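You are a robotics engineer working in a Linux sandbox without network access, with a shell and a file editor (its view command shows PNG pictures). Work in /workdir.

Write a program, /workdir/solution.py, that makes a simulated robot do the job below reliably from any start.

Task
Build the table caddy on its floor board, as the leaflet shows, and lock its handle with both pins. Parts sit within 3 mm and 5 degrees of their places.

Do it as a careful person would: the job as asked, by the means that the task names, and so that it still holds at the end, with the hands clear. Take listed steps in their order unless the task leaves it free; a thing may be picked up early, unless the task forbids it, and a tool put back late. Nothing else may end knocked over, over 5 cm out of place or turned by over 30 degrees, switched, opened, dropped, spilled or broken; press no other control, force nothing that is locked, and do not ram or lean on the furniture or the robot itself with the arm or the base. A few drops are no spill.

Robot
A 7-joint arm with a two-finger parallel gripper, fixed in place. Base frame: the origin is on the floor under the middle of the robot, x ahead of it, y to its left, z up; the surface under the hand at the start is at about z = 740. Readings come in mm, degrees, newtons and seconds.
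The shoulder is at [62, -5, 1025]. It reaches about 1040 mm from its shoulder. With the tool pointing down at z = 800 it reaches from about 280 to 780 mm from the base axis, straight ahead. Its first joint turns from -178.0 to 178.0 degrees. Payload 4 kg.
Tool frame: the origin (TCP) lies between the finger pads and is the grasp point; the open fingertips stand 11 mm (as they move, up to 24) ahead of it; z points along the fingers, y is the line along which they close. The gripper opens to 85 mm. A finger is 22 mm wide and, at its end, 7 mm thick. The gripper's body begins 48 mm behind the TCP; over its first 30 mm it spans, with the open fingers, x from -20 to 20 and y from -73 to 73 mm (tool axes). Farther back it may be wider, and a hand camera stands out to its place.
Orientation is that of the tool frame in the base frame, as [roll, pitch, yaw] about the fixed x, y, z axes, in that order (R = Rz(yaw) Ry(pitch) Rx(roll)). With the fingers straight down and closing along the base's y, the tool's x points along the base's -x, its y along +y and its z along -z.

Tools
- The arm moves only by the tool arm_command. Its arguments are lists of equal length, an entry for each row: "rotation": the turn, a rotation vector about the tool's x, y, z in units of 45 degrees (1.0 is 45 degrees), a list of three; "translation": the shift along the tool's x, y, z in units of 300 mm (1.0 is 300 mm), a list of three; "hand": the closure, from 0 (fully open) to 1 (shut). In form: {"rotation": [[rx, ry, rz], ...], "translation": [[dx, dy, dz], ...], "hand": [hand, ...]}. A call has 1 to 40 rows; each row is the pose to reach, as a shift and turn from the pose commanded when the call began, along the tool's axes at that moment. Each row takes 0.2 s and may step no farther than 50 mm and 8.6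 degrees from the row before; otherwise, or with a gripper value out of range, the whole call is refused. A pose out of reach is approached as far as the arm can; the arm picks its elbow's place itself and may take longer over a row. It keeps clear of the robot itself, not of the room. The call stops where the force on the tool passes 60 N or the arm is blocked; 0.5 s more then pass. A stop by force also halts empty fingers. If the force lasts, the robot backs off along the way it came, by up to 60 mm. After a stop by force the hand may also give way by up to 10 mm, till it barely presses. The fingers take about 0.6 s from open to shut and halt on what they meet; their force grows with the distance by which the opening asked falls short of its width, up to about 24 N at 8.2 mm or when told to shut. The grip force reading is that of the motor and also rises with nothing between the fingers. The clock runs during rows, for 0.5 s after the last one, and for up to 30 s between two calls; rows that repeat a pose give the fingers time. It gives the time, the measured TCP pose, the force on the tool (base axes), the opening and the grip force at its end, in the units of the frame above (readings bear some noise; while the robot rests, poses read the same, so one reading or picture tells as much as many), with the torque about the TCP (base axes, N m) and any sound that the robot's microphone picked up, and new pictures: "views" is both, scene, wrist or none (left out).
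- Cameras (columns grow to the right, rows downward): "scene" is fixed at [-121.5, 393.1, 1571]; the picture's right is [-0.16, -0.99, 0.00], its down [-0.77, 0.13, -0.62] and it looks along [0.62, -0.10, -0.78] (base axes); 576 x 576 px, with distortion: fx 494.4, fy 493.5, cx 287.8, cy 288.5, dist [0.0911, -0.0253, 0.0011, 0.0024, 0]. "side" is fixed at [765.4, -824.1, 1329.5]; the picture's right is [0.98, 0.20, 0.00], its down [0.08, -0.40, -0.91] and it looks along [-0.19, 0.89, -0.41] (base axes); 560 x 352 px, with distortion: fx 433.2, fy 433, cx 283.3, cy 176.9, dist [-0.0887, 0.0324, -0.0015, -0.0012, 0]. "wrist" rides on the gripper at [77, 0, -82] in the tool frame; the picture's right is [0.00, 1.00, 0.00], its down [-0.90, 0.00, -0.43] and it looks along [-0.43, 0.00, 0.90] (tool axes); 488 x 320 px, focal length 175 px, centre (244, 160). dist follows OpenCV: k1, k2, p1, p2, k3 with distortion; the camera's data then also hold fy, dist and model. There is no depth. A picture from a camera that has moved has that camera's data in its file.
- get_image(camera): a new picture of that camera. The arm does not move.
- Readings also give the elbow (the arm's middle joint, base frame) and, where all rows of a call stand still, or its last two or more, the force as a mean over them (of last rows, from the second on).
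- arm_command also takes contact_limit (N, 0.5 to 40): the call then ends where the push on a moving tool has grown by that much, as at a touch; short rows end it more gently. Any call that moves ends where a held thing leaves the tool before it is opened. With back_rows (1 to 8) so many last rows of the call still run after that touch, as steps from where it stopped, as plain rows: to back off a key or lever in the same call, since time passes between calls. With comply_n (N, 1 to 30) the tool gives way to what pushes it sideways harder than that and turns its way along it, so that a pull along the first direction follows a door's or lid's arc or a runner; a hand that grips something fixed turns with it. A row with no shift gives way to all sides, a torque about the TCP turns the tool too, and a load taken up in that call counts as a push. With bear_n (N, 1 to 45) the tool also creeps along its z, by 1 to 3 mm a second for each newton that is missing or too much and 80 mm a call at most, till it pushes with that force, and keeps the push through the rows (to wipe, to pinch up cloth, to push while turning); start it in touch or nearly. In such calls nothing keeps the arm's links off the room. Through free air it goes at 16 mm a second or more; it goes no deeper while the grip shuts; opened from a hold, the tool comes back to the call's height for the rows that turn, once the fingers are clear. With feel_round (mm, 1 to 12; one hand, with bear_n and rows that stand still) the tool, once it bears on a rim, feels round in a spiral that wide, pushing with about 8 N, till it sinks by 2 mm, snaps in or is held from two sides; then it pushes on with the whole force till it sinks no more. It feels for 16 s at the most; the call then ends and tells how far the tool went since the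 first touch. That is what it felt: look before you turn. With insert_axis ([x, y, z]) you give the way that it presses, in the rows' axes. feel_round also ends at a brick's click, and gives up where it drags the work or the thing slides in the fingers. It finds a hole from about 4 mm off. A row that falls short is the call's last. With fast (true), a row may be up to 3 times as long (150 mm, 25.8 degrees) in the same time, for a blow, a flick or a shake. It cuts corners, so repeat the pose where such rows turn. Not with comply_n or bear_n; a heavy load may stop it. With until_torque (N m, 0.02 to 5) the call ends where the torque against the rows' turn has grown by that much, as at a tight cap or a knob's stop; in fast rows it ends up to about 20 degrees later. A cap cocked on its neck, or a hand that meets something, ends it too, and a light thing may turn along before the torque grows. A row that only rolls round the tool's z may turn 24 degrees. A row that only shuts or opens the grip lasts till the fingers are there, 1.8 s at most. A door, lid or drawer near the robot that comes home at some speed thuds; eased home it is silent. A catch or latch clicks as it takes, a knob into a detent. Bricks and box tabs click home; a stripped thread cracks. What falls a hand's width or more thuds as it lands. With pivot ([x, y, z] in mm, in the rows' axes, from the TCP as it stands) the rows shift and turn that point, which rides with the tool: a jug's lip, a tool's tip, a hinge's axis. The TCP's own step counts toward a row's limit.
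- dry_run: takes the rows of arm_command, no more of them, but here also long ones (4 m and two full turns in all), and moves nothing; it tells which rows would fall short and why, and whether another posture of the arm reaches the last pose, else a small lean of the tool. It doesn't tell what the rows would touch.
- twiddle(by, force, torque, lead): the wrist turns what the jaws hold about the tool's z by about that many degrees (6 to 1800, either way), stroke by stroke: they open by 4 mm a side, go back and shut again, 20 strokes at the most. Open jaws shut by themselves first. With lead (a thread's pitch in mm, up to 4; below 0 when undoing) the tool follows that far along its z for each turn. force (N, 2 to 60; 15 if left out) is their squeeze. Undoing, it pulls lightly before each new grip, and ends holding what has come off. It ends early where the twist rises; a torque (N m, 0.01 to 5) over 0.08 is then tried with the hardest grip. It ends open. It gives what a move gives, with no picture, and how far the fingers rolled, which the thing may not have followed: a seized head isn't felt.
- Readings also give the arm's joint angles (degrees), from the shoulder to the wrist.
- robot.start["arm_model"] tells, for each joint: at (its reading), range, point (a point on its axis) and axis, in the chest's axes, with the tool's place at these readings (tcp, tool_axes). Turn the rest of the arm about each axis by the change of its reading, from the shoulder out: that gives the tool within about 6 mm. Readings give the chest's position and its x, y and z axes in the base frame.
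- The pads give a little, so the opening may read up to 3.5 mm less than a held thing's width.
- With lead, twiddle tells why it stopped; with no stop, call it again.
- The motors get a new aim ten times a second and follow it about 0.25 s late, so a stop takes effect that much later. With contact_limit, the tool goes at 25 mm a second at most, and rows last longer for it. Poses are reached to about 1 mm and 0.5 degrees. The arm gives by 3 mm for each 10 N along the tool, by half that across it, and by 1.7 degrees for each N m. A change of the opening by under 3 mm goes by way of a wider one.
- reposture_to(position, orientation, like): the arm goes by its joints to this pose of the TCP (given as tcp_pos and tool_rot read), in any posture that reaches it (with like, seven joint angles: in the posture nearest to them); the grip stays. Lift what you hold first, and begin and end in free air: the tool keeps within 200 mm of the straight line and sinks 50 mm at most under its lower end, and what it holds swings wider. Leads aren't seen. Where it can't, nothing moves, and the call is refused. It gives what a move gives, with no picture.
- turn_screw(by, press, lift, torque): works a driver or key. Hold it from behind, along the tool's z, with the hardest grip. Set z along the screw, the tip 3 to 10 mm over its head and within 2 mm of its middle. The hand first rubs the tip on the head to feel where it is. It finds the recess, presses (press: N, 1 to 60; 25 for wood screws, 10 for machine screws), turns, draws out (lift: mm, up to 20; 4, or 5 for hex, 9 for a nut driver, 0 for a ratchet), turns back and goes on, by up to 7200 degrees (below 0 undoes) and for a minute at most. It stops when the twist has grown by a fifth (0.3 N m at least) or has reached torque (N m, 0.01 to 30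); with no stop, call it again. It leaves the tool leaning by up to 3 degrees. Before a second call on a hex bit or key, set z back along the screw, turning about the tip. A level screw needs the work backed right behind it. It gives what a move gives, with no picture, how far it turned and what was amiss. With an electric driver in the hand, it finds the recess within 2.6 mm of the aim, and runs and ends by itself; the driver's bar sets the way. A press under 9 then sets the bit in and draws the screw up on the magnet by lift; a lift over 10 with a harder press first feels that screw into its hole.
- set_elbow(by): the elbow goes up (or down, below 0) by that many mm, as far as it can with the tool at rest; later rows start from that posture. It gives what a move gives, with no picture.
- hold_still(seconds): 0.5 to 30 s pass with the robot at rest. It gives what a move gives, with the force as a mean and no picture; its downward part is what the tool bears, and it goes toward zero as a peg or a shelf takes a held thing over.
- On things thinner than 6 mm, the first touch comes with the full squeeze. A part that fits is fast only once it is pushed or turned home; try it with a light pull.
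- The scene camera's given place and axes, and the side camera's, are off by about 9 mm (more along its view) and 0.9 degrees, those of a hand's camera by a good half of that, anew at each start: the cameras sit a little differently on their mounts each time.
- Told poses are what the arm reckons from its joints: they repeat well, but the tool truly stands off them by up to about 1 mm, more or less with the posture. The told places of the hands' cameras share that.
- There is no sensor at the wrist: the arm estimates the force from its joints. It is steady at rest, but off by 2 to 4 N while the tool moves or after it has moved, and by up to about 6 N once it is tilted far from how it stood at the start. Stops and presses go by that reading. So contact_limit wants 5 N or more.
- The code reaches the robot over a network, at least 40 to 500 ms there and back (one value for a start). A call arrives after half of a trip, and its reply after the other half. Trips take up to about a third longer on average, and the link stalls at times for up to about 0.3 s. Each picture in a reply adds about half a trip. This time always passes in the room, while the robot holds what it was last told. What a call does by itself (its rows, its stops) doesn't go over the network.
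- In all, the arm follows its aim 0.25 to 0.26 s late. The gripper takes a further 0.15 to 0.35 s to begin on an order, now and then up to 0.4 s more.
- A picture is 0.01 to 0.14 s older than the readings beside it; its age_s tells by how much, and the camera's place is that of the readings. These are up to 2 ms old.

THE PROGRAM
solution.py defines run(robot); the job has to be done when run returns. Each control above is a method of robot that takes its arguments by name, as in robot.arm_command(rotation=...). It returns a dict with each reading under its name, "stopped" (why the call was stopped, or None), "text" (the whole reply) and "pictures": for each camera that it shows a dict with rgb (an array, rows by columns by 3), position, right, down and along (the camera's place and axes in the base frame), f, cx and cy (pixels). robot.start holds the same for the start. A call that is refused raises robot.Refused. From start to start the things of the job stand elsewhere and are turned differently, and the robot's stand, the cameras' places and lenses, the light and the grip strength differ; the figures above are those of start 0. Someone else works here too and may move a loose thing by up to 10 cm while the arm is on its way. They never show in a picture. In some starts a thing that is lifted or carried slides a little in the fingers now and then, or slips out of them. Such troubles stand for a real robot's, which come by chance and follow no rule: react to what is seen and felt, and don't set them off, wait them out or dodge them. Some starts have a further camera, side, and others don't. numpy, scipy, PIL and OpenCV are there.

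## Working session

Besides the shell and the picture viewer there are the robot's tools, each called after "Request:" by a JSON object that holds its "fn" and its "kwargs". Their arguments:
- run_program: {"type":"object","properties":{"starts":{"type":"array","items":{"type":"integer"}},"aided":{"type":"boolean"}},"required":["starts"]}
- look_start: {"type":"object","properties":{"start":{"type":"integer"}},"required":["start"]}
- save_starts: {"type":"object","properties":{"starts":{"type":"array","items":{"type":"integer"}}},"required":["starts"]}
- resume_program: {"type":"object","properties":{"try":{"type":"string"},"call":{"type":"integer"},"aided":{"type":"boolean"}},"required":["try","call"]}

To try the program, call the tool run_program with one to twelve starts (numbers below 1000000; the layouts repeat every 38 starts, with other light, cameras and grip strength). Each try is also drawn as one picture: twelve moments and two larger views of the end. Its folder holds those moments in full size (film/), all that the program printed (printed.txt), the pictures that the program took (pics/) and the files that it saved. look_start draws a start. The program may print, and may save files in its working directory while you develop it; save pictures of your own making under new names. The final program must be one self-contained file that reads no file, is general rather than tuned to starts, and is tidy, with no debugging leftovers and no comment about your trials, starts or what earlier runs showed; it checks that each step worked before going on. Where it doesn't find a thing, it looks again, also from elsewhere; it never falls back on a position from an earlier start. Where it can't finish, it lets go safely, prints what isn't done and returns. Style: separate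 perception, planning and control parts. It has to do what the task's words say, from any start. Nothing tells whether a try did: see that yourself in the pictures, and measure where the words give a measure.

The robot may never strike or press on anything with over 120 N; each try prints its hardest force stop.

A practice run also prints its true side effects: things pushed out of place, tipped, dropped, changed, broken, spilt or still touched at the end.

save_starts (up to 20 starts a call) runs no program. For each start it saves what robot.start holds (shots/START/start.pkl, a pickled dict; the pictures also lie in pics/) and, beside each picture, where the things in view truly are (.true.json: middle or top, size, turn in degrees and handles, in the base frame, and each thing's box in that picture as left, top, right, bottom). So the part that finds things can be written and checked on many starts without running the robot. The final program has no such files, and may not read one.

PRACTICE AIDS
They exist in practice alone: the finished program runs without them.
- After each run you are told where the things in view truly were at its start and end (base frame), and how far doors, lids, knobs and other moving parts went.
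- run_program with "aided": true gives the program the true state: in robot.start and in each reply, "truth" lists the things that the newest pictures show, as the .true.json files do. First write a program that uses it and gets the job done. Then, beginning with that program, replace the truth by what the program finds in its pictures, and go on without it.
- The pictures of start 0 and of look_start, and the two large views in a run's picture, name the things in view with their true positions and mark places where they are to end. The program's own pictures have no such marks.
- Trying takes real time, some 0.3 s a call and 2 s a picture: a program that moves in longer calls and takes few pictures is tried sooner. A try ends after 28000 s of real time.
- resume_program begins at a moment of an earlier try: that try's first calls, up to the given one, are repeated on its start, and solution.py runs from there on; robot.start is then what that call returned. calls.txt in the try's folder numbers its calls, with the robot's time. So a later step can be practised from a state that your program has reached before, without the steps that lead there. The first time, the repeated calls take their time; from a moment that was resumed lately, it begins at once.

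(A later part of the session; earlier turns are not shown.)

```bash
cd /workdir; cat src/e_plan.py | head -c 29800
```

```text
# ======================================================================================
# Planning
# ======================================================================================

POINTING_DOWN = turn(X * 180)
FINGER_ROOMS = (10.0, 6.0, 3.5, 2.0)     # on each side of a part before the fingers close, the widest that fits
# How a part can stand on a narrow side with nothing round it: its turn about y, and the cost of that risk.
NARROW_STANDS = {END_BOARD: (110.3, 1.0), RAIL: (90, 2.0), DIVIDER: (90, 0.8), BAR: (90, 1.0)}
LEAST_ROOM = 0.35
SAG = 25.0                          # allowed for under a carried part, in case it slides
EMPTY_STEP, LOADED_STEP = 38.0, 28.0     # the longest shift of a row through free air
PALM_ROOM = Boxes.span((-28, 28), (-24, 24), (-70, -40))


class Reach:
    """What the arm can reach with its elbow up."""

    def __init__(self, start):
        model = start["arm_model"]
        points = np.array(model["point"]) + start["chest position"]
        self.shoulder = np.append(points[0, :2], points[1, 2])
        self.upper_arm = np.linalg.norm(points[3] - points[1])
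        self.forearm = np.linalg.norm(points[5] - points[3])
        self.length = self.upper_arm + self.forearm - 15
        self.hand = np.linalg.norm(np.add(model["tcp"], start["chest position"]) - points[5])

    def joints(self, tools):
        """Places of the wrist and the elbow for an array of tool poses."""
        wrist = tools[:, :3, 3] - self.hand * tools[:, :3, 2]
        length = np.linalg.norm(wrist - self.shoulder, axis=1, keepdims=True)
        outward = (wrist - self.shoulder) / length
        along = (self.upper_arm ** 2 - self.forearm ** 2 + length ** 2) / (2 * length)
        rise = np.sqrt(np.maximum(self.upper_arm ** 2 - along ** 2, 0))
        return wrist, self.shoulder + along * outward + rise * unit(Z - outward * outward[:, 2:])

    def posture(self, tools):
        """For each tool pose, the room left to the arm's limits (mm; a degree counts 3) and the last joint's angle."""
        wrist, elbow = self.joints(tools)
        fingers, forearm, offset = tools[:, :3, 2], unit(wrist - elbow), wrist - self.shoulder
        hinge = unit(np.cross(forearm, fingers))
        bend = np.degrees(np.arccos(np.clip(np.sum(forearm * fingers, axis=1), -1, 1)))
        twist = np.degrees(np.arccos(np.clip(np.sum(hinge * unit(np.cross(Z, offset)), axis=1), -1, 1)))
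        roll = np.degrees(np.arctan2(np.sum(tools[:, :3, 0] * hinge, axis=1),
                                     np.sum(tools[:, :3, 0] * np.cross(fingers, hinge), axis=1)))
        length = np.linalg.norm(offset, axis=1)
        room = np.min([self.length - length, length - 300, 3 * (112 - bend), 3 * (bend - 18),
                       3 * (135 - twist), np.linalg.norm(offset[:, :2], axis=1) - 230], axis=0)
        return room, roll

    def judge(self, tools):
        """The same, with the last joint's limit counted in."""
        room, roll = self.posture(tools)
        return np.minimum(room, 3 * (166 - np.abs(roll))), roll

    def follows(self, start, path, roll=None):
        """Whether the arm can follow a path from a pose at which its last joint stands at `roll`."""
        rooms, rolls = self.posture(np.concatenate([start[None], path]))
        rolls = np.unwrap(rolls, period=360)
        if roll is not None:
            rolls += 360 * round((roll - rolls[0]) / 360)
        return (np.abs(rolls).max() <= max(168, abs(rolls[0]) + 1, abs(rolls[-1]) + 1) and abs(rolls[-1]) <= 180
                and rooms.min() >= min(-6, rooms[0] - 3, rooms[-1] - 3))

    def forearm_boxes(self, tools):
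        return Boxes.join(Boxes.beam(wrist, elbow, Z, 55, 65, 45) for wrist, elbow in zip(*self.joints(tools)))

    def azimuth(self, point):
        return bearing(point[:2] - self.shoulder[:2])

    def polar(self, radius, azimuth, z):
        return np.append(self.shoulder[:2], z) + turn(Z * azimuth) @ X * radius


class Grasp:
    """A pose of the tool in a part's frame, with the part's width there and how poor a hold it is.

    In a rough grasp the pads meet edges, not faces, so the part may turn as they close.
    """

    def __init__(self, shape, tool, width, cost=0.0, rough=False):
        self.tool, self.width, self.cost, self.rough = tool, width, cost, rough
        between = np.linspace(-40, fingertip(width), 30)[:, None, None] * Z + np.array([-14, 0, 14])[:, None] * X
        between = between.reshape(-1, 3)
        deepest = between[shape.boxes.distance_to(apply(tool, between)) < 1.5, 2].min(initial=10)
        self.standoff = max(42.0, fingertip(width) - deepest + 14)    # how far back the fingertips are clear of it

    def holds(self, width):
        """Whether shut fingers that stand this far apart have the part."""
        return width > 3 if self.rough else abs(width - self.width) < 2.3


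# Where a shape can be held: closing axis, width, points between the pads, how far the fingertips pass them, cost.
GRIP_SITES = {
    END_BOARD: [(Y, 12, [(0, 0, 134), (0, 0, 112)], 16, 0.0), (X, 40, [(0, 0, 136)], 13, 0.4)],
    RAIL: [(Y, 8, [(x, 0, 5) for x in (-38, -20, 20, 38)], 13, 0.0),
           (Y, 8, [(x, 0, 9) for x in (-22, 22)], 7, 0.3), (Z, 36, [(x, 0, 0) for x in (-60, -22, 22, 60)], 10, 0.4)],
    DIVIDER: [(Y, 8, [(x, 0, 7) for x in (-22, 0, 22)], 10, 0.0), (Z, 36, [(x, 0, 0) for x in (-20, 0, 20)], 10, 0.4)],
    BAR: [(axis, 16, [(x, 0, 0) for x in (-75, -56, -38, -22, 22, 38, 56, 75)], 10, 0.0) for axis in (Y, Z)],
    PIN: [(X, 15.8, [(0, y, 19) for y in (0, -8.5, 8.5, -11, 11)], 14, 0.0), (X, 15.8, [(0, 0, 23)], 3, 1.5),
          (Y, 7.8, [(0, 0, 19)], 13, 0.3), (Y, 7.8, [(0, 0, 23)], 3, 1.8)],
}


@functools.cache
def grasps_of(shape):
    """All the ways to hold a shape, among them those that keep the fingers off whatever it lies on."""
    volume = shape.boxes.half.prod(1)
    balance = volume @ shape.boxes.centre / volume.sum()
    weight = 8 * volume.sum() * 6e-6
    grasps = []
    for axis, width, points, depth, site_cost in GRIP_SITES[shape]:
        tip, fingers, palm = fingertip(width), finger_boxes(width + 1), palm_boxes(width)
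        pad = np.stack(np.meshgrid(np.arange(-10, 11, 2), [0], tip - np.arange(1, 37, 2)), axis=-1).reshape(-1, 3)
        for point, angle in itertools.product(points, np.arange(0, 360, 7.5 if shape is END_BOARD else 15)):
            approach = turn(axis * angle) @ np.roll(axis, 1)
            deep = pose(point + approach * (depth - tip), np.column_stack([np.cross(axis, approach), axis, approach]))
            tools = [deep]
            for ground in (side * np.roll(axis, step) for step in (1, 2) for side in (1, -1)):
                excess = (apply(deep, fingers.corners()) @ ground).max() - (shape.corners @ ground).max() + 1.2
                if excess > 0 and ground @ approach > -0.01:
                    tools.append(shifted(deep, -excess * ground))
            for tool in tools:
                touching = np.all([shape.boxes.distance_to(apply(tool, pad + side * (width / 2 - 0.4) * Y)) < 0.01
                                   for side in (-1, 1)], axis=0)
                if touching.sum() < 14 or fingers.moved(tool).clearance(shape.boxes) < 0.2:
                    continue
                contact = apply(tool, pad[touching])
                radius = np.linalg.norm(contact - contact.mean(0), axis=1).mean()
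                lever = np.linalg.norm(contact.mean(0) - balance)
                cost = site_cost + 12 / touching.sum() + weight * lever / radius / 25
                for hand in (tool, tool @ flat(0, 0, 0, 180)):
                    if Boxes.join([palm, PALM_ROOM]).moved(hand).clearance(shape.boxes) > 0.5:
                        grasps.append(Grasp(shape, hand, width, cost))
    return grasps


def pinches_of(part):
    """Rough grasps of a loose part, with the fingertips level however it leans."""
    shape, frame = part.shape, part.pose
    skin = np.linspace(shape.edges[:, 0], shape.edges[:, 1], 60).reshape(-1, 3)
    across, grasps = unit(np.cross(Z + 0.01 * X, frame[:3, :3] @ shape.long_axis)), []
    for closing, tilt in itertools.product((across, np.cross(across, Z)), (0, 15, -15, 30, -30, 45, -45)):
        approach = turn(closing * tilt) @ -Z
        axes = inverse(frame) @ pose(part.middle(), np.column_stack([np.cross(closing, approach), closing, approach]))
        points = apply(inverse(axes), skin)
        for site in np.arange(-80, 81, 8):
            band = points[np.abs(points[:, 0] - site) < 10]
            if len(band) == 0 or abs(band[:, 0].mean() - site) > 7 or not 7 < np.ptp(band[:, 1]) < 64:
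                continue
            left, right = band[:, 1].min(), band[:, 1].max()
            contact = max(band[np.abs(band[:, 1] - side) < 0.5, 2].min() for side in (left, right))
            width = round(right - left)
            for depth, yaw in itertools.product((3.5, 6, 11), (0, 180)):
                tool = axes @ flat(site, (left + right) / 2, contact + depth - fingertip(width), yaw)
                if hand_boxes(width + 3).moved(tool).clearance(shape.boxes) > 0.2:
                    grasps.append(Grasp(shape, tool, width, abs(site) / 60 + 6 / depth, rough=True))
    return grasps


class Station:
    """A place where a part can rest, and the straight way by which it gets there or leaves.

    `depth` of the way's `run` lies inside a socket. The part starts on it tipped by the rotation vector `lean`.
    """

    def __init__(self, local, parent=None, way_in=-Z, depth=0.0, run=None, cost=0.0, lean=(0, 0, 0)):
        self.local, self.parent, self.cost = local, parent, cost
        self.local_way, self.depth, self.lean = way_in, depth, lean
        self.run = depth + 22 if run is None else run

    @property
    def frame(self):
        return self.parent.pose if self.parent else np.eye(4)

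    @property
    def pose(self):
        return self.frame @ self.local

    @property
    def way_in(self):
        return self.frame[:3, :3] @ self.local_way

    def short_of(self, distance):
        tipped = turn(np.multiply(self.lean, np.clip((distance - 6) / 10, 0, 1)))
        return self.frame @ pose(self.local[:3, 3] - distance * tipped @ self.local_way, tipped @ self.local[:3, :3])

    def twins(self, shape):
        return [Station(self.local @ twin, self.parent, self.local_way, self.depth, self.run, self.cost, self.lean)
                for twin in shape.twins]


def tool_coordinates(tool):
    """Position, swing away from pointing down, and turn about the vertical: six numbers that blend well."""
    axis = np.cross(-Z, tool[:3, 2])
    swing = unit(axis) * np.degrees(np.arctan2(np.linalg.norm(axis), -tool[2, 2]))
    return np.array([*tool[:3, 3], *swing[:2], bearing(turn(-swing) @ tool[:3, 0])])


def tool_poses(coordinates):
    """The tool poses for rows of these six numbers."""
    coordinates = np.asarray(coordinates)
    tools = np.tile(np.eye(4), (len(coordinates), 1, 1))
    tools[:, :3, 3] = coordinates[:, :3]
    tools[:, :3, :3] = turn(coordinates[:, 3:] * (1, 1, 0)) @ turn(coordinates[:, 3:] * Z) @ POINTING_DOWN
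    return tools


def smooth_path(waypoints, step, turn_step=7.5):
    """Tool poses, one for each row, through waypoints in tool coordinates, eased at the ends and corners.

    `step` is the longest shift of a row: one number, or one for each leg.
    """
    waypoints = np.array(waypoints)
    legs = np.diff(waypoints, axis=0)
    rows = np.maximum(np.linalg.norm(legs[:, :3], axis=1) / step,
                      (np.linalg.norm(legs[:, 3:5], axis=1) + np.abs(legs[:, 5])) / turn_step)
    stamps = np.append(0, np.cumsum(rows + 1e-6))
    times = np.linspace(0, stamps[-1], int(np.ceil(stamps[-1])) + 1)
    samples = np.column_stack([np.interp(times, stamps, column) for column in waypoints.T])
    padded = np.vstack([samples[:1], samples, samples[-1:], samples[-1:]])
    return tool_poses((padded[:-2] + padded[1:-1] + padded[2:]) / 3)


def keeps_clear(boxes, sag, start, path, obstacles, margin):
    """Whether boxes that ride on the tool, `sag` lower, pass the obstacles. The margin shrinks toward the ends."""
    def clearance(tool):
        return boxes.moved(shifted(tool, -sag * Z)).clearance(obstacles, margin + 2)

    ends = [(end, clearance(end) - 1.5) for end in (start, path[-1])]
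    for tool in path[np.argsort(np.abs(np.arange(len(path)) - len(path) / 2))]:
        needed = min(margin, *(room + (margin + 2) * np.linalg.norm((tool - end)[:3, 3] * (0.006, 0.006, 0.001))
                               for end, room in ends))
        if clearance(tool) < needed:
            return False
    return True


class Planner:
    """Chooses grasps, resting places and paths that the arm reaches and that touch nothing."""

    def __init__(self, scene, reach):
        self.scene, self.reach = scene, reach
        self.failures = []          # tool poses at which a move has gone wrong
        self.laid_down = set()      # parts whose last move was from a pinch to a free spot

    def fixtures(self):
        """The table and, once the leaflet is found, that and the furniture round it."""
        leaflet = self.scene.leaflet
        if leaflet not in self.scene.placed:
            return TABLE
        return Boxes.join([TABLE, leaflet.boxes().grown(10), SURROUNDINGS.moved(leaflet.pose)])

    def obstacles(self, without=None):
        bodies = [body for body in self.scene.things() if body not in (without, self.scene.leaflet)]
        return Boxes.join([self.fixtures()] + [body.boxes() for body in bodies])

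    def arm_room(self, tool):
        """How far the arm is from its limits and the forearm from the things in the room, in mm."""
        forearm = self.reach.forearm_boxes(tool[None])
        return min(self.reach.judge(tool[None])[0][0], forearm.clearance(self.obstacles()) + 25)

    def hand_room(self, tools, width, obstacles):
        """How well the hand clears the obstacles at these poses: 0 is not at all, 1 is enough, 3 is amply."""
        room = np.inf
        for boxes, enough in ((finger_boxes(width), 0.7), (palm_boxes(width), 5.0)):
            if room > LEAST_ROOM:
                swept = Boxes.join(boxes.moved(tool) for tool in tools)
                room = min(room, swept.clearance(obstacles, 3 * enough) / enough)
        return room

    def opening(self, tool, grasp, obstacles):
        """The opening with which the fingers can come to a grasp or leave it, and the room that they have then."""
        tools = [tool @ pose(-distance * Z) for distance in np.linspace(0, grasp.standoff, 4)]
        for rank, side in enumerate(FINGER_ROOMS):
            room = self.hand_room(tools, grasp.width + 2 * side, obstacles)
            if room > 1:
                break
        return grasp.width + 2 * side, min(room, (3, 2, 1.3, 0.8)[rank])

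    def costs(self, part, station, grasps):
        """What it costs to take or leave a part at a station with each grasp; infinite where it can't be done."""
        obstacles, holds = self.obstacles(part), np.array([grasp.tool for grasp in grasps])
        way = np.array([station.short_of(d) for d in np.linspace(0, station.run, 2 + int(station.run / 20))])
        tools, away, back = way[0] @ holds, way[-1] @ holds, way[0] @ holds
        back[:, :3, 3] -= np.array([[grasp.standoff] for grasp in grasps]) * tools[:, :3, 2]
        margins, rolls = zip(*(self.reach.judge(t) for t in (tools, away, back)))
        margin = np.where(np.ptp(rolls, axis=0) < 90, np.min(np.add(margins, [[0], [0], [5]]), axis=0), -np.inf)
        tilt = np.degrees(np.arccos(np.clip(-tools[:, 2, 2], -1, 1)))
        failed = sum((np.abs(tools - tool)[:, :3] * (60, 60, 60, 1)).max((1, 2)) < 12 for tool in self.failures)
        extra = station.cost + tilt / 60 + 1.5 * np.maximum(0, 1 - margin / 45) ** 2 + 0.5 * failed ** 2
        costs = np.full(len(grasps), np.inf)
        for i in np.nonzero((margin > -5) & (tilt < 93) & (failed < 3))[0]:
            room = self.hand_room(way @ holds[i], grasps[i].width, obstacles)
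            if room > LEAST_ROOM:
                room = min(room, self.opening(tools[i], grasps[i], obstacles)[1])
            if room > LEAST_ROOM and self.reach.forearm_boxes(np.array([tools[i], away[i]])).clearance(obstacles) > 15:
                blind = obstacles.hide(apply(away[i], HAND_CAMERA), station.pose[None, :3, 3] + Z)[0]
                costs[i] = extra[i] + 0.15 * (3 - room) + 4 * max(0, 1 - room) + 0.4 * blind
        return costs

    def cheapest(self, part, grasps, so_far, stations):
        """The best (cost, grasp, station), given what each grasp has cost so far."""
        usable = np.nonzero(np.isfinite(so_far))[0]
        best = (np.inf, None, None)
        for station in stations if len(usable) else []:
            costs = so_far[usable] + self.costs(part, station, [grasps[i] for i in usable])
            if costs.min() < best[0]:
                best = (costs.min(), grasps[usable[costs.argmin()]], station)
        return best

    def source_of(self, part):
        """Where a part rests now, with the way by which it comes free."""
        if part.parent is None:
            return self.way_out(part)
        if part.shape is BAR:
            return Station(part.pose, run=0)
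        return Station(part.pose, depth=SEAT_DEPTH[part.shape] if self.scene.floor in part.lineage() else
                       max(HOLDER_DEPTH[part.shape], STAND_DEPTH))

    def way_out(self, part):
        """A loose part's station: it is lifted straight, or first drawn out from under whatever would catch it."""
        frame = shifted(part.pose, (min(self.scene.sunk(part), 3) + 0.7) * Z)    # it may be measured a little too deep
        boxes, obstacles = part.shape.boxes.moved(frame), self.obstacles(part)
        heading = bearing(frame[:3, :3] @ part.shape.long_axis)
        ways = [(22.0, Z)] + [(run, unit(turn(Z * (heading + yaw)) @ X + 0.2 * Z))
                              for run in (15.0, 30.0, 50.0, 80.0) for yaw in (0, 180, 90, 270, 45, 135, 225, 315)]

        def catch(run, way):
            steps = [way * length for length in np.arange(4, run, 4)]
            steps += [way * run + rise * Z for rise in range(0, 40, 4)]
            return -Boxes.join(boxes.moved(pose(step)) for step in steps).clearance(obstacles, 2)

        allowed = max(-boxes.clearance(obstacles), 0) + 1.5
        run, way = next((choice for choice in ways if catch(*choice) < allowed), ways[0])
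        return Station(frame, way_in=-way, run=run)

    def taking(self, part, grasps=None):
        """The grasps of a part, all exact ones unless given, and what it costs to take it with each."""
        grasps = grasps or grasps_of(part.shape)
        return grasps, np.array([grasp.cost for grasp in grasps]) + self.costs(part, self.source_of(part), grasps)

    def next_move(self, parts, goals, grasp=None):
        """The (part, grasp, station) that fills the hardest of the goals, or else leads toward one by way of a rest.

        A goal is a list of stations that serve alike; `grasp` is given for a part that is in the hand already.
        Returns None if there is no such move.
        """
        askew = [part for part in parts if part.shape is PIN and part.parent is None and not is_level(part.pose)]
        if askew:       # too small for its lean to be measured well, so it is laid flat first
            _, pinch, station = self.into_the_open(askew[0])
            if pinch:
                return askew[0], pinch, station
        ways = [(part, [grasp], np.zeros(1)) if grasp else (part, *self.taking(part)) for part in parts]
        goals = [[twin for station in goal for twin in station.twins(parts[0].shape)] for goal in goals]
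        table = [[(*self.cheapest(*way, goal), way[0]) for way in ways] for goal in goals]
        pairings = [[row[i] for row, i in zip(table, order)] for order in itertools.permutations(range(len(ways)))]
        pairing = min(pairings, key=lambda moves: sum(min(move[0], 50) for move in moves))

        def options():
            yield sorted(pairing, key=lambda move: -move[0])
            yield sorted(sum(table, []), key=lambda move: move[0])
            yield ((*self.by_way_of_rest(*way, sum(goals, [])), way[0]) for way in ways)
            yield ((*self.into_the_open(part), part) for part in parts if part.parent is None)

        return next(((part, grasp, station) for moves in options() for _, grasp, station, part in moves if grasp), None)

    def into_the_open(self, part):
        """The best way to pinch an awkwardly lying part and bring it to a free spot.

        If that has been done and has not helped, the part is set down aslant, so that it comes to lie on its face.
        """
        rotation = part.pose[:3, :3]
        hinge = unit((rotation @ part.shape.long_axis + 0.01 * rotation[:, 0]) * (1, 1, 0))
        rotations = [turn(hinge * lean) @ rotation for lean in ((30, -30) if part in self.laid_down else (0,))]
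        return self.cheapest(part, *self.taking(part, pinches_of(part)), self.open_places(part, rotations))

    def by_way_of_rest(self, part, grasps, so_far, goals):
        """The best first move to a resting place from which one or two more grasps bring a part to a goal."""
        rests, every = self.rests(part), grasps_of(part.shape)
        if not rests:
            return np.inf, None, None
        holding = np.array([grasp.cost for grasp in every]) + 3
        at_rest = np.array([self.costs(part, rest, every) for rest in rests])
        finish = holding + np.min([self.costs(part, goal, every) for goal in goals], axis=0)
        once = (at_rest + finish).min(1)
        twice = (at_rest + holding + (at_rest + once[:, None]).min(0)).min(1)
        for rest, onward in zip(rests, np.minimum(once, twice)):
            rest.cost += onward
        return self.cheapest(part, grasps, so_far, [rest for rest in rests if np.isfinite(rest.cost)])

    def free_spots(self, part, count):
        """Places on the table, among the things on it, that have most room around them."""
        things = [body for body in self.scene.things() if body is not part]
        outline = cv2.convexHull(Boxes.join(body.boxes() for body in things).corners()[:, :2].astype(np.float32))
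        grid = np.array([self.reach.polar(radius, azimuth, TABLE_Z + 5) for radius in range(380, 640, 30)
                         for azimuth in range(-90, 135, 3)])
        grid = grid[[cv2.pointPolygonTest(outline, tuple(spot[:2]), True) > 15 for spot in grid]]
        lying = Boxes.join(body.boxes() for body in things)
        standing = Boxes.join(body.boxes() for body in things if body.shape.wood != "board")
        room, ground = lying.distance_to(grid), np.full(len(grid), TABLE_Z)
        for kit in self.scene.kits.values():
            inside = (kit.shape.high[:2] - np.abs(apply(inverse(kit.pose), grid)[:, :2])).min(1)
            holders = Boxes.join([standing, kit.boxes().subset(slice(1, None))])
            on_board = np.minimum(inside + 15, holders.distance_to(grid + 9 * Z))
            room, ground = np.where(inside > 15, on_board, room), np.where(inside > 15, kit.pose[2, 3], ground)
        merit = np.minimum(room, 60) + 0.3 * np.minimum(standing.distance_to(grid + 60 * Z), 200)
        spots = []
        for _ in range(count):
            best = merit.argmax()
            spots.append((grid[best, :2], ground[best]))
            merit[np.linalg.norm(grid - grid[best], axis=1) < 110] = -np.inf
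        return spots

    def open_places(self, part, rotations, cost=0.0):
        """Stations at free spots for a part that is turned in one of these ways, and then about the vertical."""
        others = Boxes.join(body.boxes() for body in self.scene.things() if body is not part)
        frames = [resting_pose(part.shape, turn(Z * yaw) @ rotation, ground, spot)
                  for spot, ground in self.free_spots(part, 3) for rotation in rotations for yaw in range(0, 360, 45)]
        return [Station(frame, cost=cost) for frame in frames
                if part.shape.boxes.moved(shifted(frame, 6 * Z)).clearance(others) > 5]

    def rests(self, part):
        """Places where a part can be put down to take it in another grasp."""
        shape = part.shape
        rotations = [rotation @ twin[:3, :3] for rotation in resting_turns(shape)[:2] for twin in shape.twins]
        by_upper_face = {tuple(np.round(rotation[2]) + 0): rotation for rotation in rotations}
        stations = self.open_places(part, list(by_upper_face.values()))
        if shape in NARROW_STANDS:
            angle, risk = NARROW_STANDS[shape]
            stations += self.open_places(part, [turn(Y * angle), turn(Y * -angle)], risk)
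        for kit, local, depth in self.scene.holders(shape):
            if self.scene.vacant(kit.pose @ local, part):
                stations += Station(local, kit, depth=depth, cost=0.3 + 0.3 * (depth < 15)).twins(shape)
        return stations

    def display(self, tool, width, part, eye):
        """A tool pose a little over this one, turned so that a distant camera sees the held part from the side."""
        inward = unit((self.reach.shoulder - tool[:3, 3]) * (1, 1, 0))
        tools = np.array([pose(tool[:3, 3] + 70 * Z + way * inward, turn(Z * yaw) @ tool[:3, :3])
                          for way in (0, 60) for yaw in range(-90, 91, 15)])
        corners, merits = apply(self.scene.in_hand(part), part.shape.corners), []
        for shown in tools:
            robot = Boxes.join([hand_boxes(width).moved(shown), self.reach.forearm_boxes(shown[None])])
            facing = abs(shown[:3, 1] @ unit(eye - shown[:3, 3]))
            in_sight = np.mean(~robot.hide(eye, apply(shown, corners)))
            merits.append(facing * in_sight - gap(shown, tool)[1] / 900 - (self.arm_room(shown) < 30))
        return tools[np.argmax(merits)]

    def route(self, start, goal, width, part=None, roll=None):
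        """A free path between two tool poses, with `part` in the hand if given; None if there is none.

        Wide margins go before plain ways.
        """
        obstacles, movers = self.obstacles(part), [(hand_boxes(width), 0.0)]
        if part:
            movers += [(part.shape.boxes.moved(self.scene.in_hand(part)), sag) for sag in (0.0, SAG)]

        @functools.cache
        def paths(winding):
            first, last, found = tool_coordinates(start), tool_coordinates(goal), []
            for waypoints in self.winding_ways(first, last) if winding else self.plain_ways(first, last, bool(part)):
                lengths = np.linalg.norm(np.diff(waypoints[:, :3], axis=0), axis=1)
                found.append(smooth_path(waypoints, np.clip(lengths / 4, 10, LOADED_STEP if part else EMPTY_STEP)))
            return [path for path in found if self.reach.follows(start, path, roll)]

        for (margin, count), winding in itertools.product(((20, 3), (6, 2), (0, 2)), (False, True)):
            for path in paths(winding):
                clear = (keeps_clear(boxes, sag, start, path, obstacles, margin) for boxes, sag in movers[:count])
                if self.reach.forearm_boxes(path[::2]).clearance(obstacles) > margin / 2 and all(clear):
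                    return path
        return None

    def corner(self, end, height, inward):
        """A waypoint over the end of a path; where the arm lacks room, the hand points outward to make up for it."""
        outward = unit(end[:2] - self.reach.shoulder[:2])
        choices = [np.r_[end[:2] - inward * outward, height, end[3:5] + lean * outward[::-1] * (1, -1), end[5]]
                   for lean in (0, 8, 16, 24, 32)]
        tools, fixtures = tool_poses(choices), self.fixtures()
        spare = self.reach.length - np.linalg.norm(self.reach.joints(tools)[0] - self.reach.shoulder, axis=1)
        fits = (length > 12 and self.reach.forearm_boxes(tool[None]).clearance(fixtures) > 12
                for tool, length in zip(tools, spare))
        return next(itertools.compress(choices, fits), choices[0])

    def plain_ways(self, first, last, loaded):
        """Waypoints between two tool poses: straight, or lifted and drawn in toward the robot; the lowest first.

        A loaded hand goes rather up than toward the table's edge.
        """
        detours = [(0, 0), *itertools.product((25, 50, 80, 110, 140, 180, 220, 270, 320), (0, 50, 120))]
        for lift, inward in sorted(detours, key=lambda detour: detour[0] + (3.0 if loaded else 1.2) * detour[1]):
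            height = max(min(first[2], last[2]) + lift, first[2], last[2])
            waypoints = np.array([first, *(self.corner(end, height, inward) for end in (first, last) if lift), last])
            for extra in (0, -360, 360):
                waypoints[len(waypoints) // 2:, 5] = first[5] + wrap(last[5] - first[5]) + extra
                yield waypoints

    def winding_ways(self, first, last):
        """Waypoints scattered about the straight way, the shortest way first."""
        random, ways = np.random.default_rng(0), []
        for extra in random.choice((0, 0, -360, 360), 600):
            last[5] = first[5] + wrap(last[5] - first[5]) + extra
            shares = np.sort(random.uniform(-0.3, 1.3, (2, 3)).clip(0, 1), axis=0)[:, [0, 0, 0, 1, 1, 2]]
            scatter = random.normal(size=(2, 6)) * (80, 80, 0, 6, 6, 0) * random.uniform(0.3, 1.5)
            vias = first + shares * (last - first) + scatter
            vias[:, 2] += random.uniform(0, 200) + random.uniform(0, 40, 2)
            if self.reach.posture(tool_poses(vias))[0].min() > 0:
                ways.append(np.array([first, *vias, last]))
        return sorted(ways, key=lambda way: np.linalg.norm(np.diff(way, axis=0), axis=1).sum())[:200]
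```

```bash
cd /workdir; cat src/f_control.py | head -c 29800
```

```text
# ======================================================================================
# Control
# ======================================================================================

class Trouble(Exception):
    """A step did not go as it should."""
    weight = 1      # toward giving up


class Moved(Trouble):
    """A thing is not where it was thought to be."""

    def __init__(self, body):
        super().__init__(f"the {body.name} is not where it was")
        self.body = body


class Slipped(Trouble):
    """It is not known how the held part sits in the fingers."""


class Misfit(Trouble):
    """A part does not go into its place."""
    weight = 5


class Stuck(Trouble):
    """The planner knows no way on."""
    weight = 6


class GiveUp(Exception):
    """The job cannot be finished."""


LOOKOUT_Z = 1040.0      # over all that is on the table, with the wrist under the shelf
RETRY_OFFSETS = [(0, 0), (0, 0), (0, 1.4), (0, -1.4), (1.3, 0), (-1.3, 0), (1.2, 1.4), (-1.2, -1.4), (1.2, -1.4),
                 (-1.2, 1.4), (0, 2.8), (0, -2.8), (2.6, 0), (-2.6, 0)]
SLIDING_WAYS = [(24, 2.0, 0.0), (14, 3.5, -1.0), (14, 0.5, 1.0), (14, 2.0, -2.0)]     # the bar's stroke, dip and lift


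class Arm:
    """The robot's arm and hand. Every move is given from the measured pose, so that errors don't add up."""

    def __init__(self, robot):
        self.robot, self.closure, self.hand = robot, 0.0, Body("hand", None)
        self.note(robot.start)

    def note(self, reply):
        self.pose = pose(reply["tcp_pos"], Rotation.from_euler("xyz", reply["tool_rot"], degrees=True).as_matrix())
        self.hand.local = self.pose
        self.width = float(np.clip(reply["width"], 0, FULL_OPENING))
        self.joints, self.elbow = reply["joint angles"], np.array(reply["elbow"], float)
        self.stopped = reply.get("stopped")

    def call(self, control, **arguments):
        try:
            self.note(getattr(self.robot, control)(**arguments))
        except self.robot.Refused as refusal:
            raise Trouble(f"the robot refused a move: {refusal}") from refusal

    def follow(self, path, **options):
        """Goes through these tool poses, a row each. Returns False if the arm was stopped on the way."""
        path, origin = list(path), self.pose
        while path:
            rows = [inverse(origin) @ tool for tool in path[:40]]
            turns = [turn_vector(row[:3, :3]) for row in rows]
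            count = next((i for i, vector in enumerate(turns) if np.linalg.norm(vector) > 165), len(rows))
            self.call("arm_command", rotation=[(vector / 45).tolist() for vector in turns[:count]],
                      translation=[(row[:3, 3] / 300).tolist() for row in rows[:count]],
                      hand=[self.closure] * count, views="none", **options)
            if self.stopped:
                return False
            origin, path = path[count - 1], path[count:]
        return True

    def glide(self, goal, step=15.0, **options):
        """A straight move."""
        first, last = tool_coordinates(self.pose), tool_coordinates(goal)
        last[5] = first[5] + wrap(last[5] - first[5])
        return self.follow(smooth_path([first, last], step, 4.0), **options)

    def settle(self, goal, tries=2):
        """Takes up what friction in the joints has left of a move."""
        for _ in range(tries):
            distance, angle = gap(self.pose, goal)
            if distance > 0.35 or angle > 0.15:
                self.glide(goal)

    def set_opening(self, width):
        widths, closures = (0, 8.3, 17.3, 25.3, 41.9, 67.8, FULL_OPENING), (1, 0.9, 0.8, 0.7, 0.5, 0.2, 0)
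        self.closure = float(np.interp(width, widths, closures))
        self.follow([self.pose] * 3)

    def rest(self):
        self.call("hold_still", seconds=0.5)

    def picture(self, camera):
        return self.robot.get_image(camera=camera)["pictures"][camera]


class Worker:
    """The skills: looking, travelling, taking a part and putting it somewhere."""

    def __init__(self, robot):
        self.arm, self.reach = Arm(robot), Reach(robot.start)
        self.scene = Scene(robot.start, self.arm.hand)
        self.planner = Planner(self.scene, self.reach)
        self.held, self.grasp = None, None
        self.eye = np.array(robot.start["pictures"]["scene"]["position"], float)
        self.aim = np.eye(4)        # the tool pose at which the present move is to take or leave a part

    # ---- looking

    def view(self, name, picture):
        tool = self.arm.pose
        boxes = hand_boxes(round(self.arm.width)).grown(1.5).moved(tool)
        if name == "wrist":
            eye = np.array([picture["position"]], float)
            boxes = boxes.subset([boxes.subset(i).distance_to(eye)[0] > 8 for i in range(len(boxes.centre))])
        else:
            ends = (apply(tool, -self.reach.hand * Z), self.reach.shoulder)
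            boxes = Boxes.join([boxes] + [Boxes.beam(end, self.arm.elbow, Z, 55, 55, 45) for end in ends])
        return self.scene.view(name, picture, boxes)

    def look(self, cameras=("wrist", "scene")):
        self.arm.rest()
        self.check_hold()
        return [self.view(name, self.arm.picture(name)) for name in cameras]

    def lookout(self, spot, height, roll):
        """A tool pose over a spot, drawn in as far as the arm needs, with the last joint at about `roll`."""
        azimuth = self.reach.azimuth(spot)
        radius = max(np.linalg.norm(spot[:2] - self.reach.shoulder[:2]), 340)
        while True:
            tool = pose(self.reach.polar(radius, azimuth, height), turn(Z * (azimuth + roll)) @ POINTING_DOWN)
            if self.planner.arm_room(tool) > 35 or radius < 340:
                return tool
            radius -= 15

    def look_from_above(self, spot, roll):
        hanging = apply(self.scene.in_hand(self.held), self.held.shape.corners)[:, 2].max() if self.held else 0
        tool = self.lookout(spot, LOOKOUT_Z + max(0, hanging - 70), roll)
        self.travel(tool)
        if self.contorted() and not self.held:
            self.straighten_arm()
            self.travel(tool)
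        return self.look(self.scene.mounts)

    def seek(self, body, views=()):
        """Finds a thing that is not where it was thought to be, looking from further places if need be."""
        scene, spot, side = self.scene, body.middle(), np.sign(self.arm.joints[6])
        near_views, is_part = [view for view in views if view.name == "wrist"], body in scene.parts.values()
        for swing, roll in ((0, 60), (0, 150), (0, -60), (-22, -140), (22, -90), (-40, 0), (40, 90)):
            try:
                fresh = self.look_from_above(apply(flat(0, 0, 0, swing), spot), roll * side)
            except Moved:
                raise
            except Trouble:
                continue
            if near_views and is_part and body not in scene.things():
                scene.review(near_views + fresh)
            if near_views and scene.locate(body, near_views + fresh, spot, 300 if swing == 0 else 520):
                if body.parent or not is_part or self.held:
                    return
                fresh += self.views_around(body.middle())
                if scene.find(body, fresh, body.middle(), 60 + np.max(body.shape.high - body.shape.low) / 2):
                    return scene.review(fresh)
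            near_views += [view for view in fresh if view.name == "wrist"]
        raise GiveUp(f"the {body.name} is nowhere to be seen")

    def views_around(self, spot):
        """Pictures of a spot from close by and from several sides."""
        views, side = [], np.sign(self.arm.joints[6])
        for roll in (120, 20, -80):
            for height in (150, 230):
                tool = self.lookout(spot, spot[2] + height, roll * side)
                if hand_boxes(round(self.arm.width)).moved(tool).clearance(self.planner.obstacles()) > 25:
                    with contextlib.suppress(Trouble):
                        self.travel(tool)
                        views += self.look()
                        break
        return views

    def check_on(self, body, views, bar_shifted=False):
        """Makes sure that a thing at rest is where it is thought to be."""
        before = body.pose
        if not self.scene.follow_up(body, views, bar_shifted):
            raise Moved(body)
        distance, angle = gap(before, body.pose)
        if distance > 9 or angle > 5:
            raise Trouble(f"the {body.name} has shifted")

    def check_hold(self):
        """Notices a part that has left the fingers."""
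        if self.held and not self.grasp.holds(self.arm.width):
            part, self.held = self.held, None
            part.put(part.pose)
            self.scene.placed.discard(part)
            self.arm.set_opening(self.grasp.width + 2 * FINGER_ROOMS[-1])
            self.arm.glide(self.arm.pose @ pose(-self.grasp.standoff * Z), step=10.0)
            raise Moved(part)

    # ---- moving

    def raise_elbow(self):
        """The arm lets its elbow drift aside, while the planner reckons with it up."""
        sag = self.reach.joints(self.arm.pose[None])[1][0, 2] - self.arm.elbow[2]
        if sag > 20:
            self.arm.call("set_elbow", by=min(sag, 300))
            self.check_hold()

    def contorted(self):
        """Whether the arm is far from the posture in which its hand plainly points down."""
        joints = self.arm.joints
        return joints[1] < 0 or joints[5] < 0 or abs(joints[2]) > 60 or abs(joints[4]) > 45

    def straighten_arm(self):
        """High over the table, brings the arm into the elbow-up posture that the planner reckons with."""
        azimuth = self.reach.azimuth(self.arm.pose[:3, 3])
        self.arm.call("reposture_to", position=self.arm.pose[:3, 3].tolist(), orientation=[180, 0, azimuth + 120],
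                      like=[azimuth, 20, 0, 80, 0, 80, 120])

    def travel(self, goal):
        """Takes the hand to a pose through free air."""
        for _ in range(3):
            path = self.planner.route(self.arm.pose, goal, round(self.arm.width), self.held, self.arm.joints[6])
            if path is not None:
                arrived = self.arm.follow(path)
                self.check_hold()
                if not arrived:
                    break
                self.raise_elbow()
                distance, angle = gap(self.arm.pose, goal)
                if distance < 8 and angle < 4:
                    return
            if not self.held and self.arm.pose[2, 3] > LOOKOUT_Z - 25 and (path is None or self.contorted()):
                self.straighten_arm()
            elif path is None:
                self.feel_to(shifted(self.arm.pose, np.clip(LOOKOUT_Z - self.arm.pose[2, 3], 0, 40) * Z))
        raise Trouble("the arm did not get through")

    def ease_to(self, goal):
        """A slow, straight move."""
        self.arm.glide(goal, step=6.0)
        self.check_hold()

    def feel_to(self, goal, limit=8.0):
        """A straight move that ends at a touch. Returns how far it fell short."""
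        self.arm.glide(goal, step=5.0, contact_limit=limit)
        self.check_hold()
        return gap(self.arm.pose, goal)[0]

    def carrying(self, frame):
        """The tool pose that brings the held part to this pose."""
        return frame @ inverse(self.scene.in_hand(self.held))

    # ---- taking and putting

    def take(self, part, grasp):
        arm, scene, source = self.arm, self.scene, self.planner.source_of(part)
        self.aim = source.pose @ grasp.tool
        opening = self.planner.opening(self.aim, grasp, self.planner.obstacles(part))[0]
        arm.set_opening(opening)
        self.travel(self.aim @ pose(-grasp.standoff * Z))
        self.check_on(part, self.look())
        tool = part.pose @ grasp.tool
        arm.glide(tool @ pose((8 - grasp.standoff) * Z))
        if self.feel_to(tool @ pose(-8 * Z)) > 3 or self.feel_to(tool) > 3:
            arm.glide(tool @ pose(-grasp.standoff * Z))
            raise Moved(part)
        arm.settle(tool)
        miss = inverse(tool) @ arm.pose
        arm.set_opening(0)
        if not grasp.holds(arm.width):
            if arm.width < 3:
                scene.empty_spots.append(part.middle())
            arm.set_opening(opening)
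            arm.glide(tool @ pose(-grasp.standoff * Z))
            raise Moved(part)
        part.anchor = inverse(grasp.tool @ in_pad_plane(miss))
        scene.hang(part)
        self.held, self.grasp = part, grasp
        self.planner.laid_down.discard(part)
        if source.run:
            self.ease_to(shifted(arm.pose, -source.run * source.way_in))

    def measure_hold(self, station, views, refine=True):
        """Corrects where the held part sits in the fingers and makes sure that it can still get to its station."""
        part = self.held
        hold = self.scene.follow_hold(part, views, refine)
        if not hold.seen:
            raise Slipped(f"the {part.name} is not seen where it should be in the fingers")
        if hold.slid:
            self.grasp = Grasp(part.shape, inverse(part.anchor), self.grasp.width)
            if np.isinf(self.planner.costs(part, station, [self.grasp])[0]):
                raise Trouble(f"the {part.name} has slid too far in the fingers")
        return hold

    def show_hold(self, station):
        """Shows the fixed cameras how the held part hangs in the fingers, and comes back."""
        part = self.held
        self.travel(self.planner.display(self.hovering(station), round(self.arm.width), part, self.eye))
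        self.measure_hold(station, self.look(self.scene.mounts))
        part.anchor = in_pad_plane(self.scene.in_hand(part) @ inverse(part.anchor)) @ part.anchor
        self.scene.hang(part)
        self.hover(station)

    def hovering(self, station):
        """The tool pose that holds the part before a station; higher over a socket, as far as the arm reaches."""
        extras = (35, 18, 0) if station.way_in[2] < -0.9 else (0,)
        tools = np.array([self.carrying(station.short_of(station.run + extra)) for extra in extras])
        return next((tool for tool, margin in zip(tools, self.reach.judge(tools)[0]) if margin > 8), tools[-1])

    def hover(self, station):
        self.aim = self.carrying(station.pose)
        self.travel(self.hovering(station))

    def line_up(self, station):
        """Measures the held part and its station, and brings the part to just before the way in."""
        near = shown = False
        for _ in range(7):
            views = self.look()
            refine = not (near and self.held.shape is PIN)      # a pin's tip merges with the hole
            hold = self.measure_hold(station, views, refine)
            if station.parent:
                self.check_on(station.parent, views)
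            if hold.unclear and (hold.slid or not shown and not near):
                self.show_hold(station)
                near, shown = False, True
                continue
            near = not hold.slid
            goal = self.carrying(station.short_of(station.depth + 5)) if near else self.hovering(station)
            distance, angle = gap(self.arm.pose, goal)
            self.ease_to(goal)
            if near and distance < 2 and angle < 0.8:
                return

    def push_in(self, station, offset):
        """Moves the held part along its way in till it meets something."""
        stages = np.arange(station.depth + 1.5, 4, -9.0 if np.any(station.lean) else -16.5)
        for distance in np.append(stages, -6):
            goal = shifted(self.carrying(station.short_of(distance)), offset)
            if self.feel_to(goal, 9.0) > 3 and distance > 0:
                break
            if distance > station.depth:
                self.arm.settle(goal)
        if self.held.shape is not PIN and 2.5 <= self.to_go(station) < station.depth - 3:
            self.push_home(station)

    def push_home(self, station):
        """A part that stops halfway into its socket may have slid in the fingers: sets it straight and pushes on."""
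        part = self.held
        hold = self.measure_hold(station, self.look())
        if hold.slid and not hold.unclear:
            proud = apply(station.pose - part.pose, part.shape.corners) @ station.way_in
            self.ease_to(self.carrying(station.short_of(max(proud.max(), 0) + 2)))
            self.feel_to(self.carrying(station.short_of(-6)), 9.0)

    def to_go(self, station):
        """How far the held part has yet to go along its way in."""
        return (station.pose - self.held.pose)[:3, 3] @ station.way_in

    def put(self, station):
        """Lowers the held part into a station and lets go of it there."""
        part = self.held
        if self.grasp.rough:
            return self.lay_down(station)
        self.hover(station)
        for x, y in RETRY_OFFSETS:
            self.line_up(station)
            self.push_in(station, station.pose[:3, :3] @ (x, y, 0))
            short = self.to_go(station)
            beside = part.shape is PIN and station.parent and short < -2.8      # its head has met nothing
            if short < (5.0 if part.shape is PIN else 2.5) and not beside:
                return self.let_go(station)
            if part.shape is PIN and abs(short - station.depth) < 8:    # on the rim, which tells how low it hangs
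                felt = shifted(part.pose, (short - station.depth + 0.4) * station.way_in)
                part.anchor = shifted(part.anchor, (inverse(self.arm.pose) @ felt - part.anchor)[:3, 3])
                self.scene.hang(part)
            self.ease_to(self.carrying(station.short_of(station.depth + 8)))
            self.ease_to(self.hovering(station))
        raise Misfit(f"the {part.name} does not go in")

    def lay_down(self, station):
        """Lowers the held part over a free spot, however it hangs in the fingers, till it touches, and lets go."""
        self.hover(station)
        self.feel_to(shifted(self.carrying(station.pose), -25 * Z), 7.0)
        self.planner.laid_down.add(self.held)
        self.let_go(Station(self.held.pose))

    def enter_hole(self, station):
        """Brings the tip of the held bar into an end board. A miss shows as the light caddy gives way."""
        for across, up in RETRY_OFFSETS[:6]:
            self.line_up(station)
            offset = station.frame[:3, :3] @ (0, across, up)
            tools = [shifted(self.carrying(station.short_of(station.depth + way)), offset) for way in (1.5, -14, 8)]
            self.ease_to(tools[0])
            self.arm.settle(tools[0])
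            if self.feel_to(tools[1], 7.0) < 3 and self.scene.follow_drag(self.look()) < 3:
                return
            self.ease_to(tools[2])
        raise Misfit("the handle bar does not go into its hole")

    def slide(self, station):
        """Pushes the held bar on to a station, stroke by stroke. Where it jams, the light caddy goes along.

        An end board leans with the bar that rubs in it, so a bar that runs through just one goes with its tip dipped.
        """
        side = np.sign(station.local[0, 3])
        hole, hinge = pose((side * SLOT_X, 0, HOLE_Z)), np.cross(Z, station.local_way) * abs(side)

        def tool(left, dip, lift):
            local = shifted(station.local, lift * Z - left * station.local_way)
            return self.carrying(station.frame @ hole @ pose(rotation=turn(hinge * dip)) @ inverse(hole) @ local)

        for stroke, dip, lift in SLIDING_WAYS:
            self.ease_to(tool(self.to_go(station), dip, lift))
            for _ in range(int(150 / stroke)):
                left = self.to_go(station) - stroke
                short = self.feel_to(tool(left if left > 4 else 0, dip, lift), 7.0)
                if self.scene.follow_drag(self.look()) > 4 or short > 4:
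                    break
                if self.to_go(station) < 4:
                    return self.ease_to(self.carrying(station.pose))
            self.ease_to(tool(self.to_go(station) + 7, dip, lift))
        self.leave_threaded()
        raise Misfit("the handle bar jams in its hole")

    def leave_threaded(self):
        """Lets go of the bar where it is in the end boards."""
        floor = self.scene.floor
        self.let_go(Station(inverse(floor.pose) @ self.held.pose, floor))

    def rock(self, station, stroke):
        """The end boards lean with the bar that rubs in them: ever shorter strokes leave them upright round it."""
        strokes = [0] + [reach * (-1) ** i for i, reach in enumerate(np.arange(stroke, 1.5, -0.8))] + [0, 0]
        self.arm.follow(self.carrying(station.short_of(-way))
                        for way in np.interp(np.arange(0, len(strokes) - 1, 0.2), range(len(strokes)), strokes))
        self.check_hold()
        self.arm.settle(self.carrying(station.pose))

    def let_go(self, station):
        part, self.held = self.held, None
        tool = self.arm.pose
        part.put(station.pose, station.parent)
        self.scene.placed.add(part)
        self.arm.set_opening(self.planner.opening(tool, self.grasp, self.planner.obstacles(part))[0])
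        self.arm.glide(tool @ pose(-self.grasp.standoff * Z), step=10.0)
        self.check_on(part, self.look(), bar_shifted=part.shape is BAR)
```

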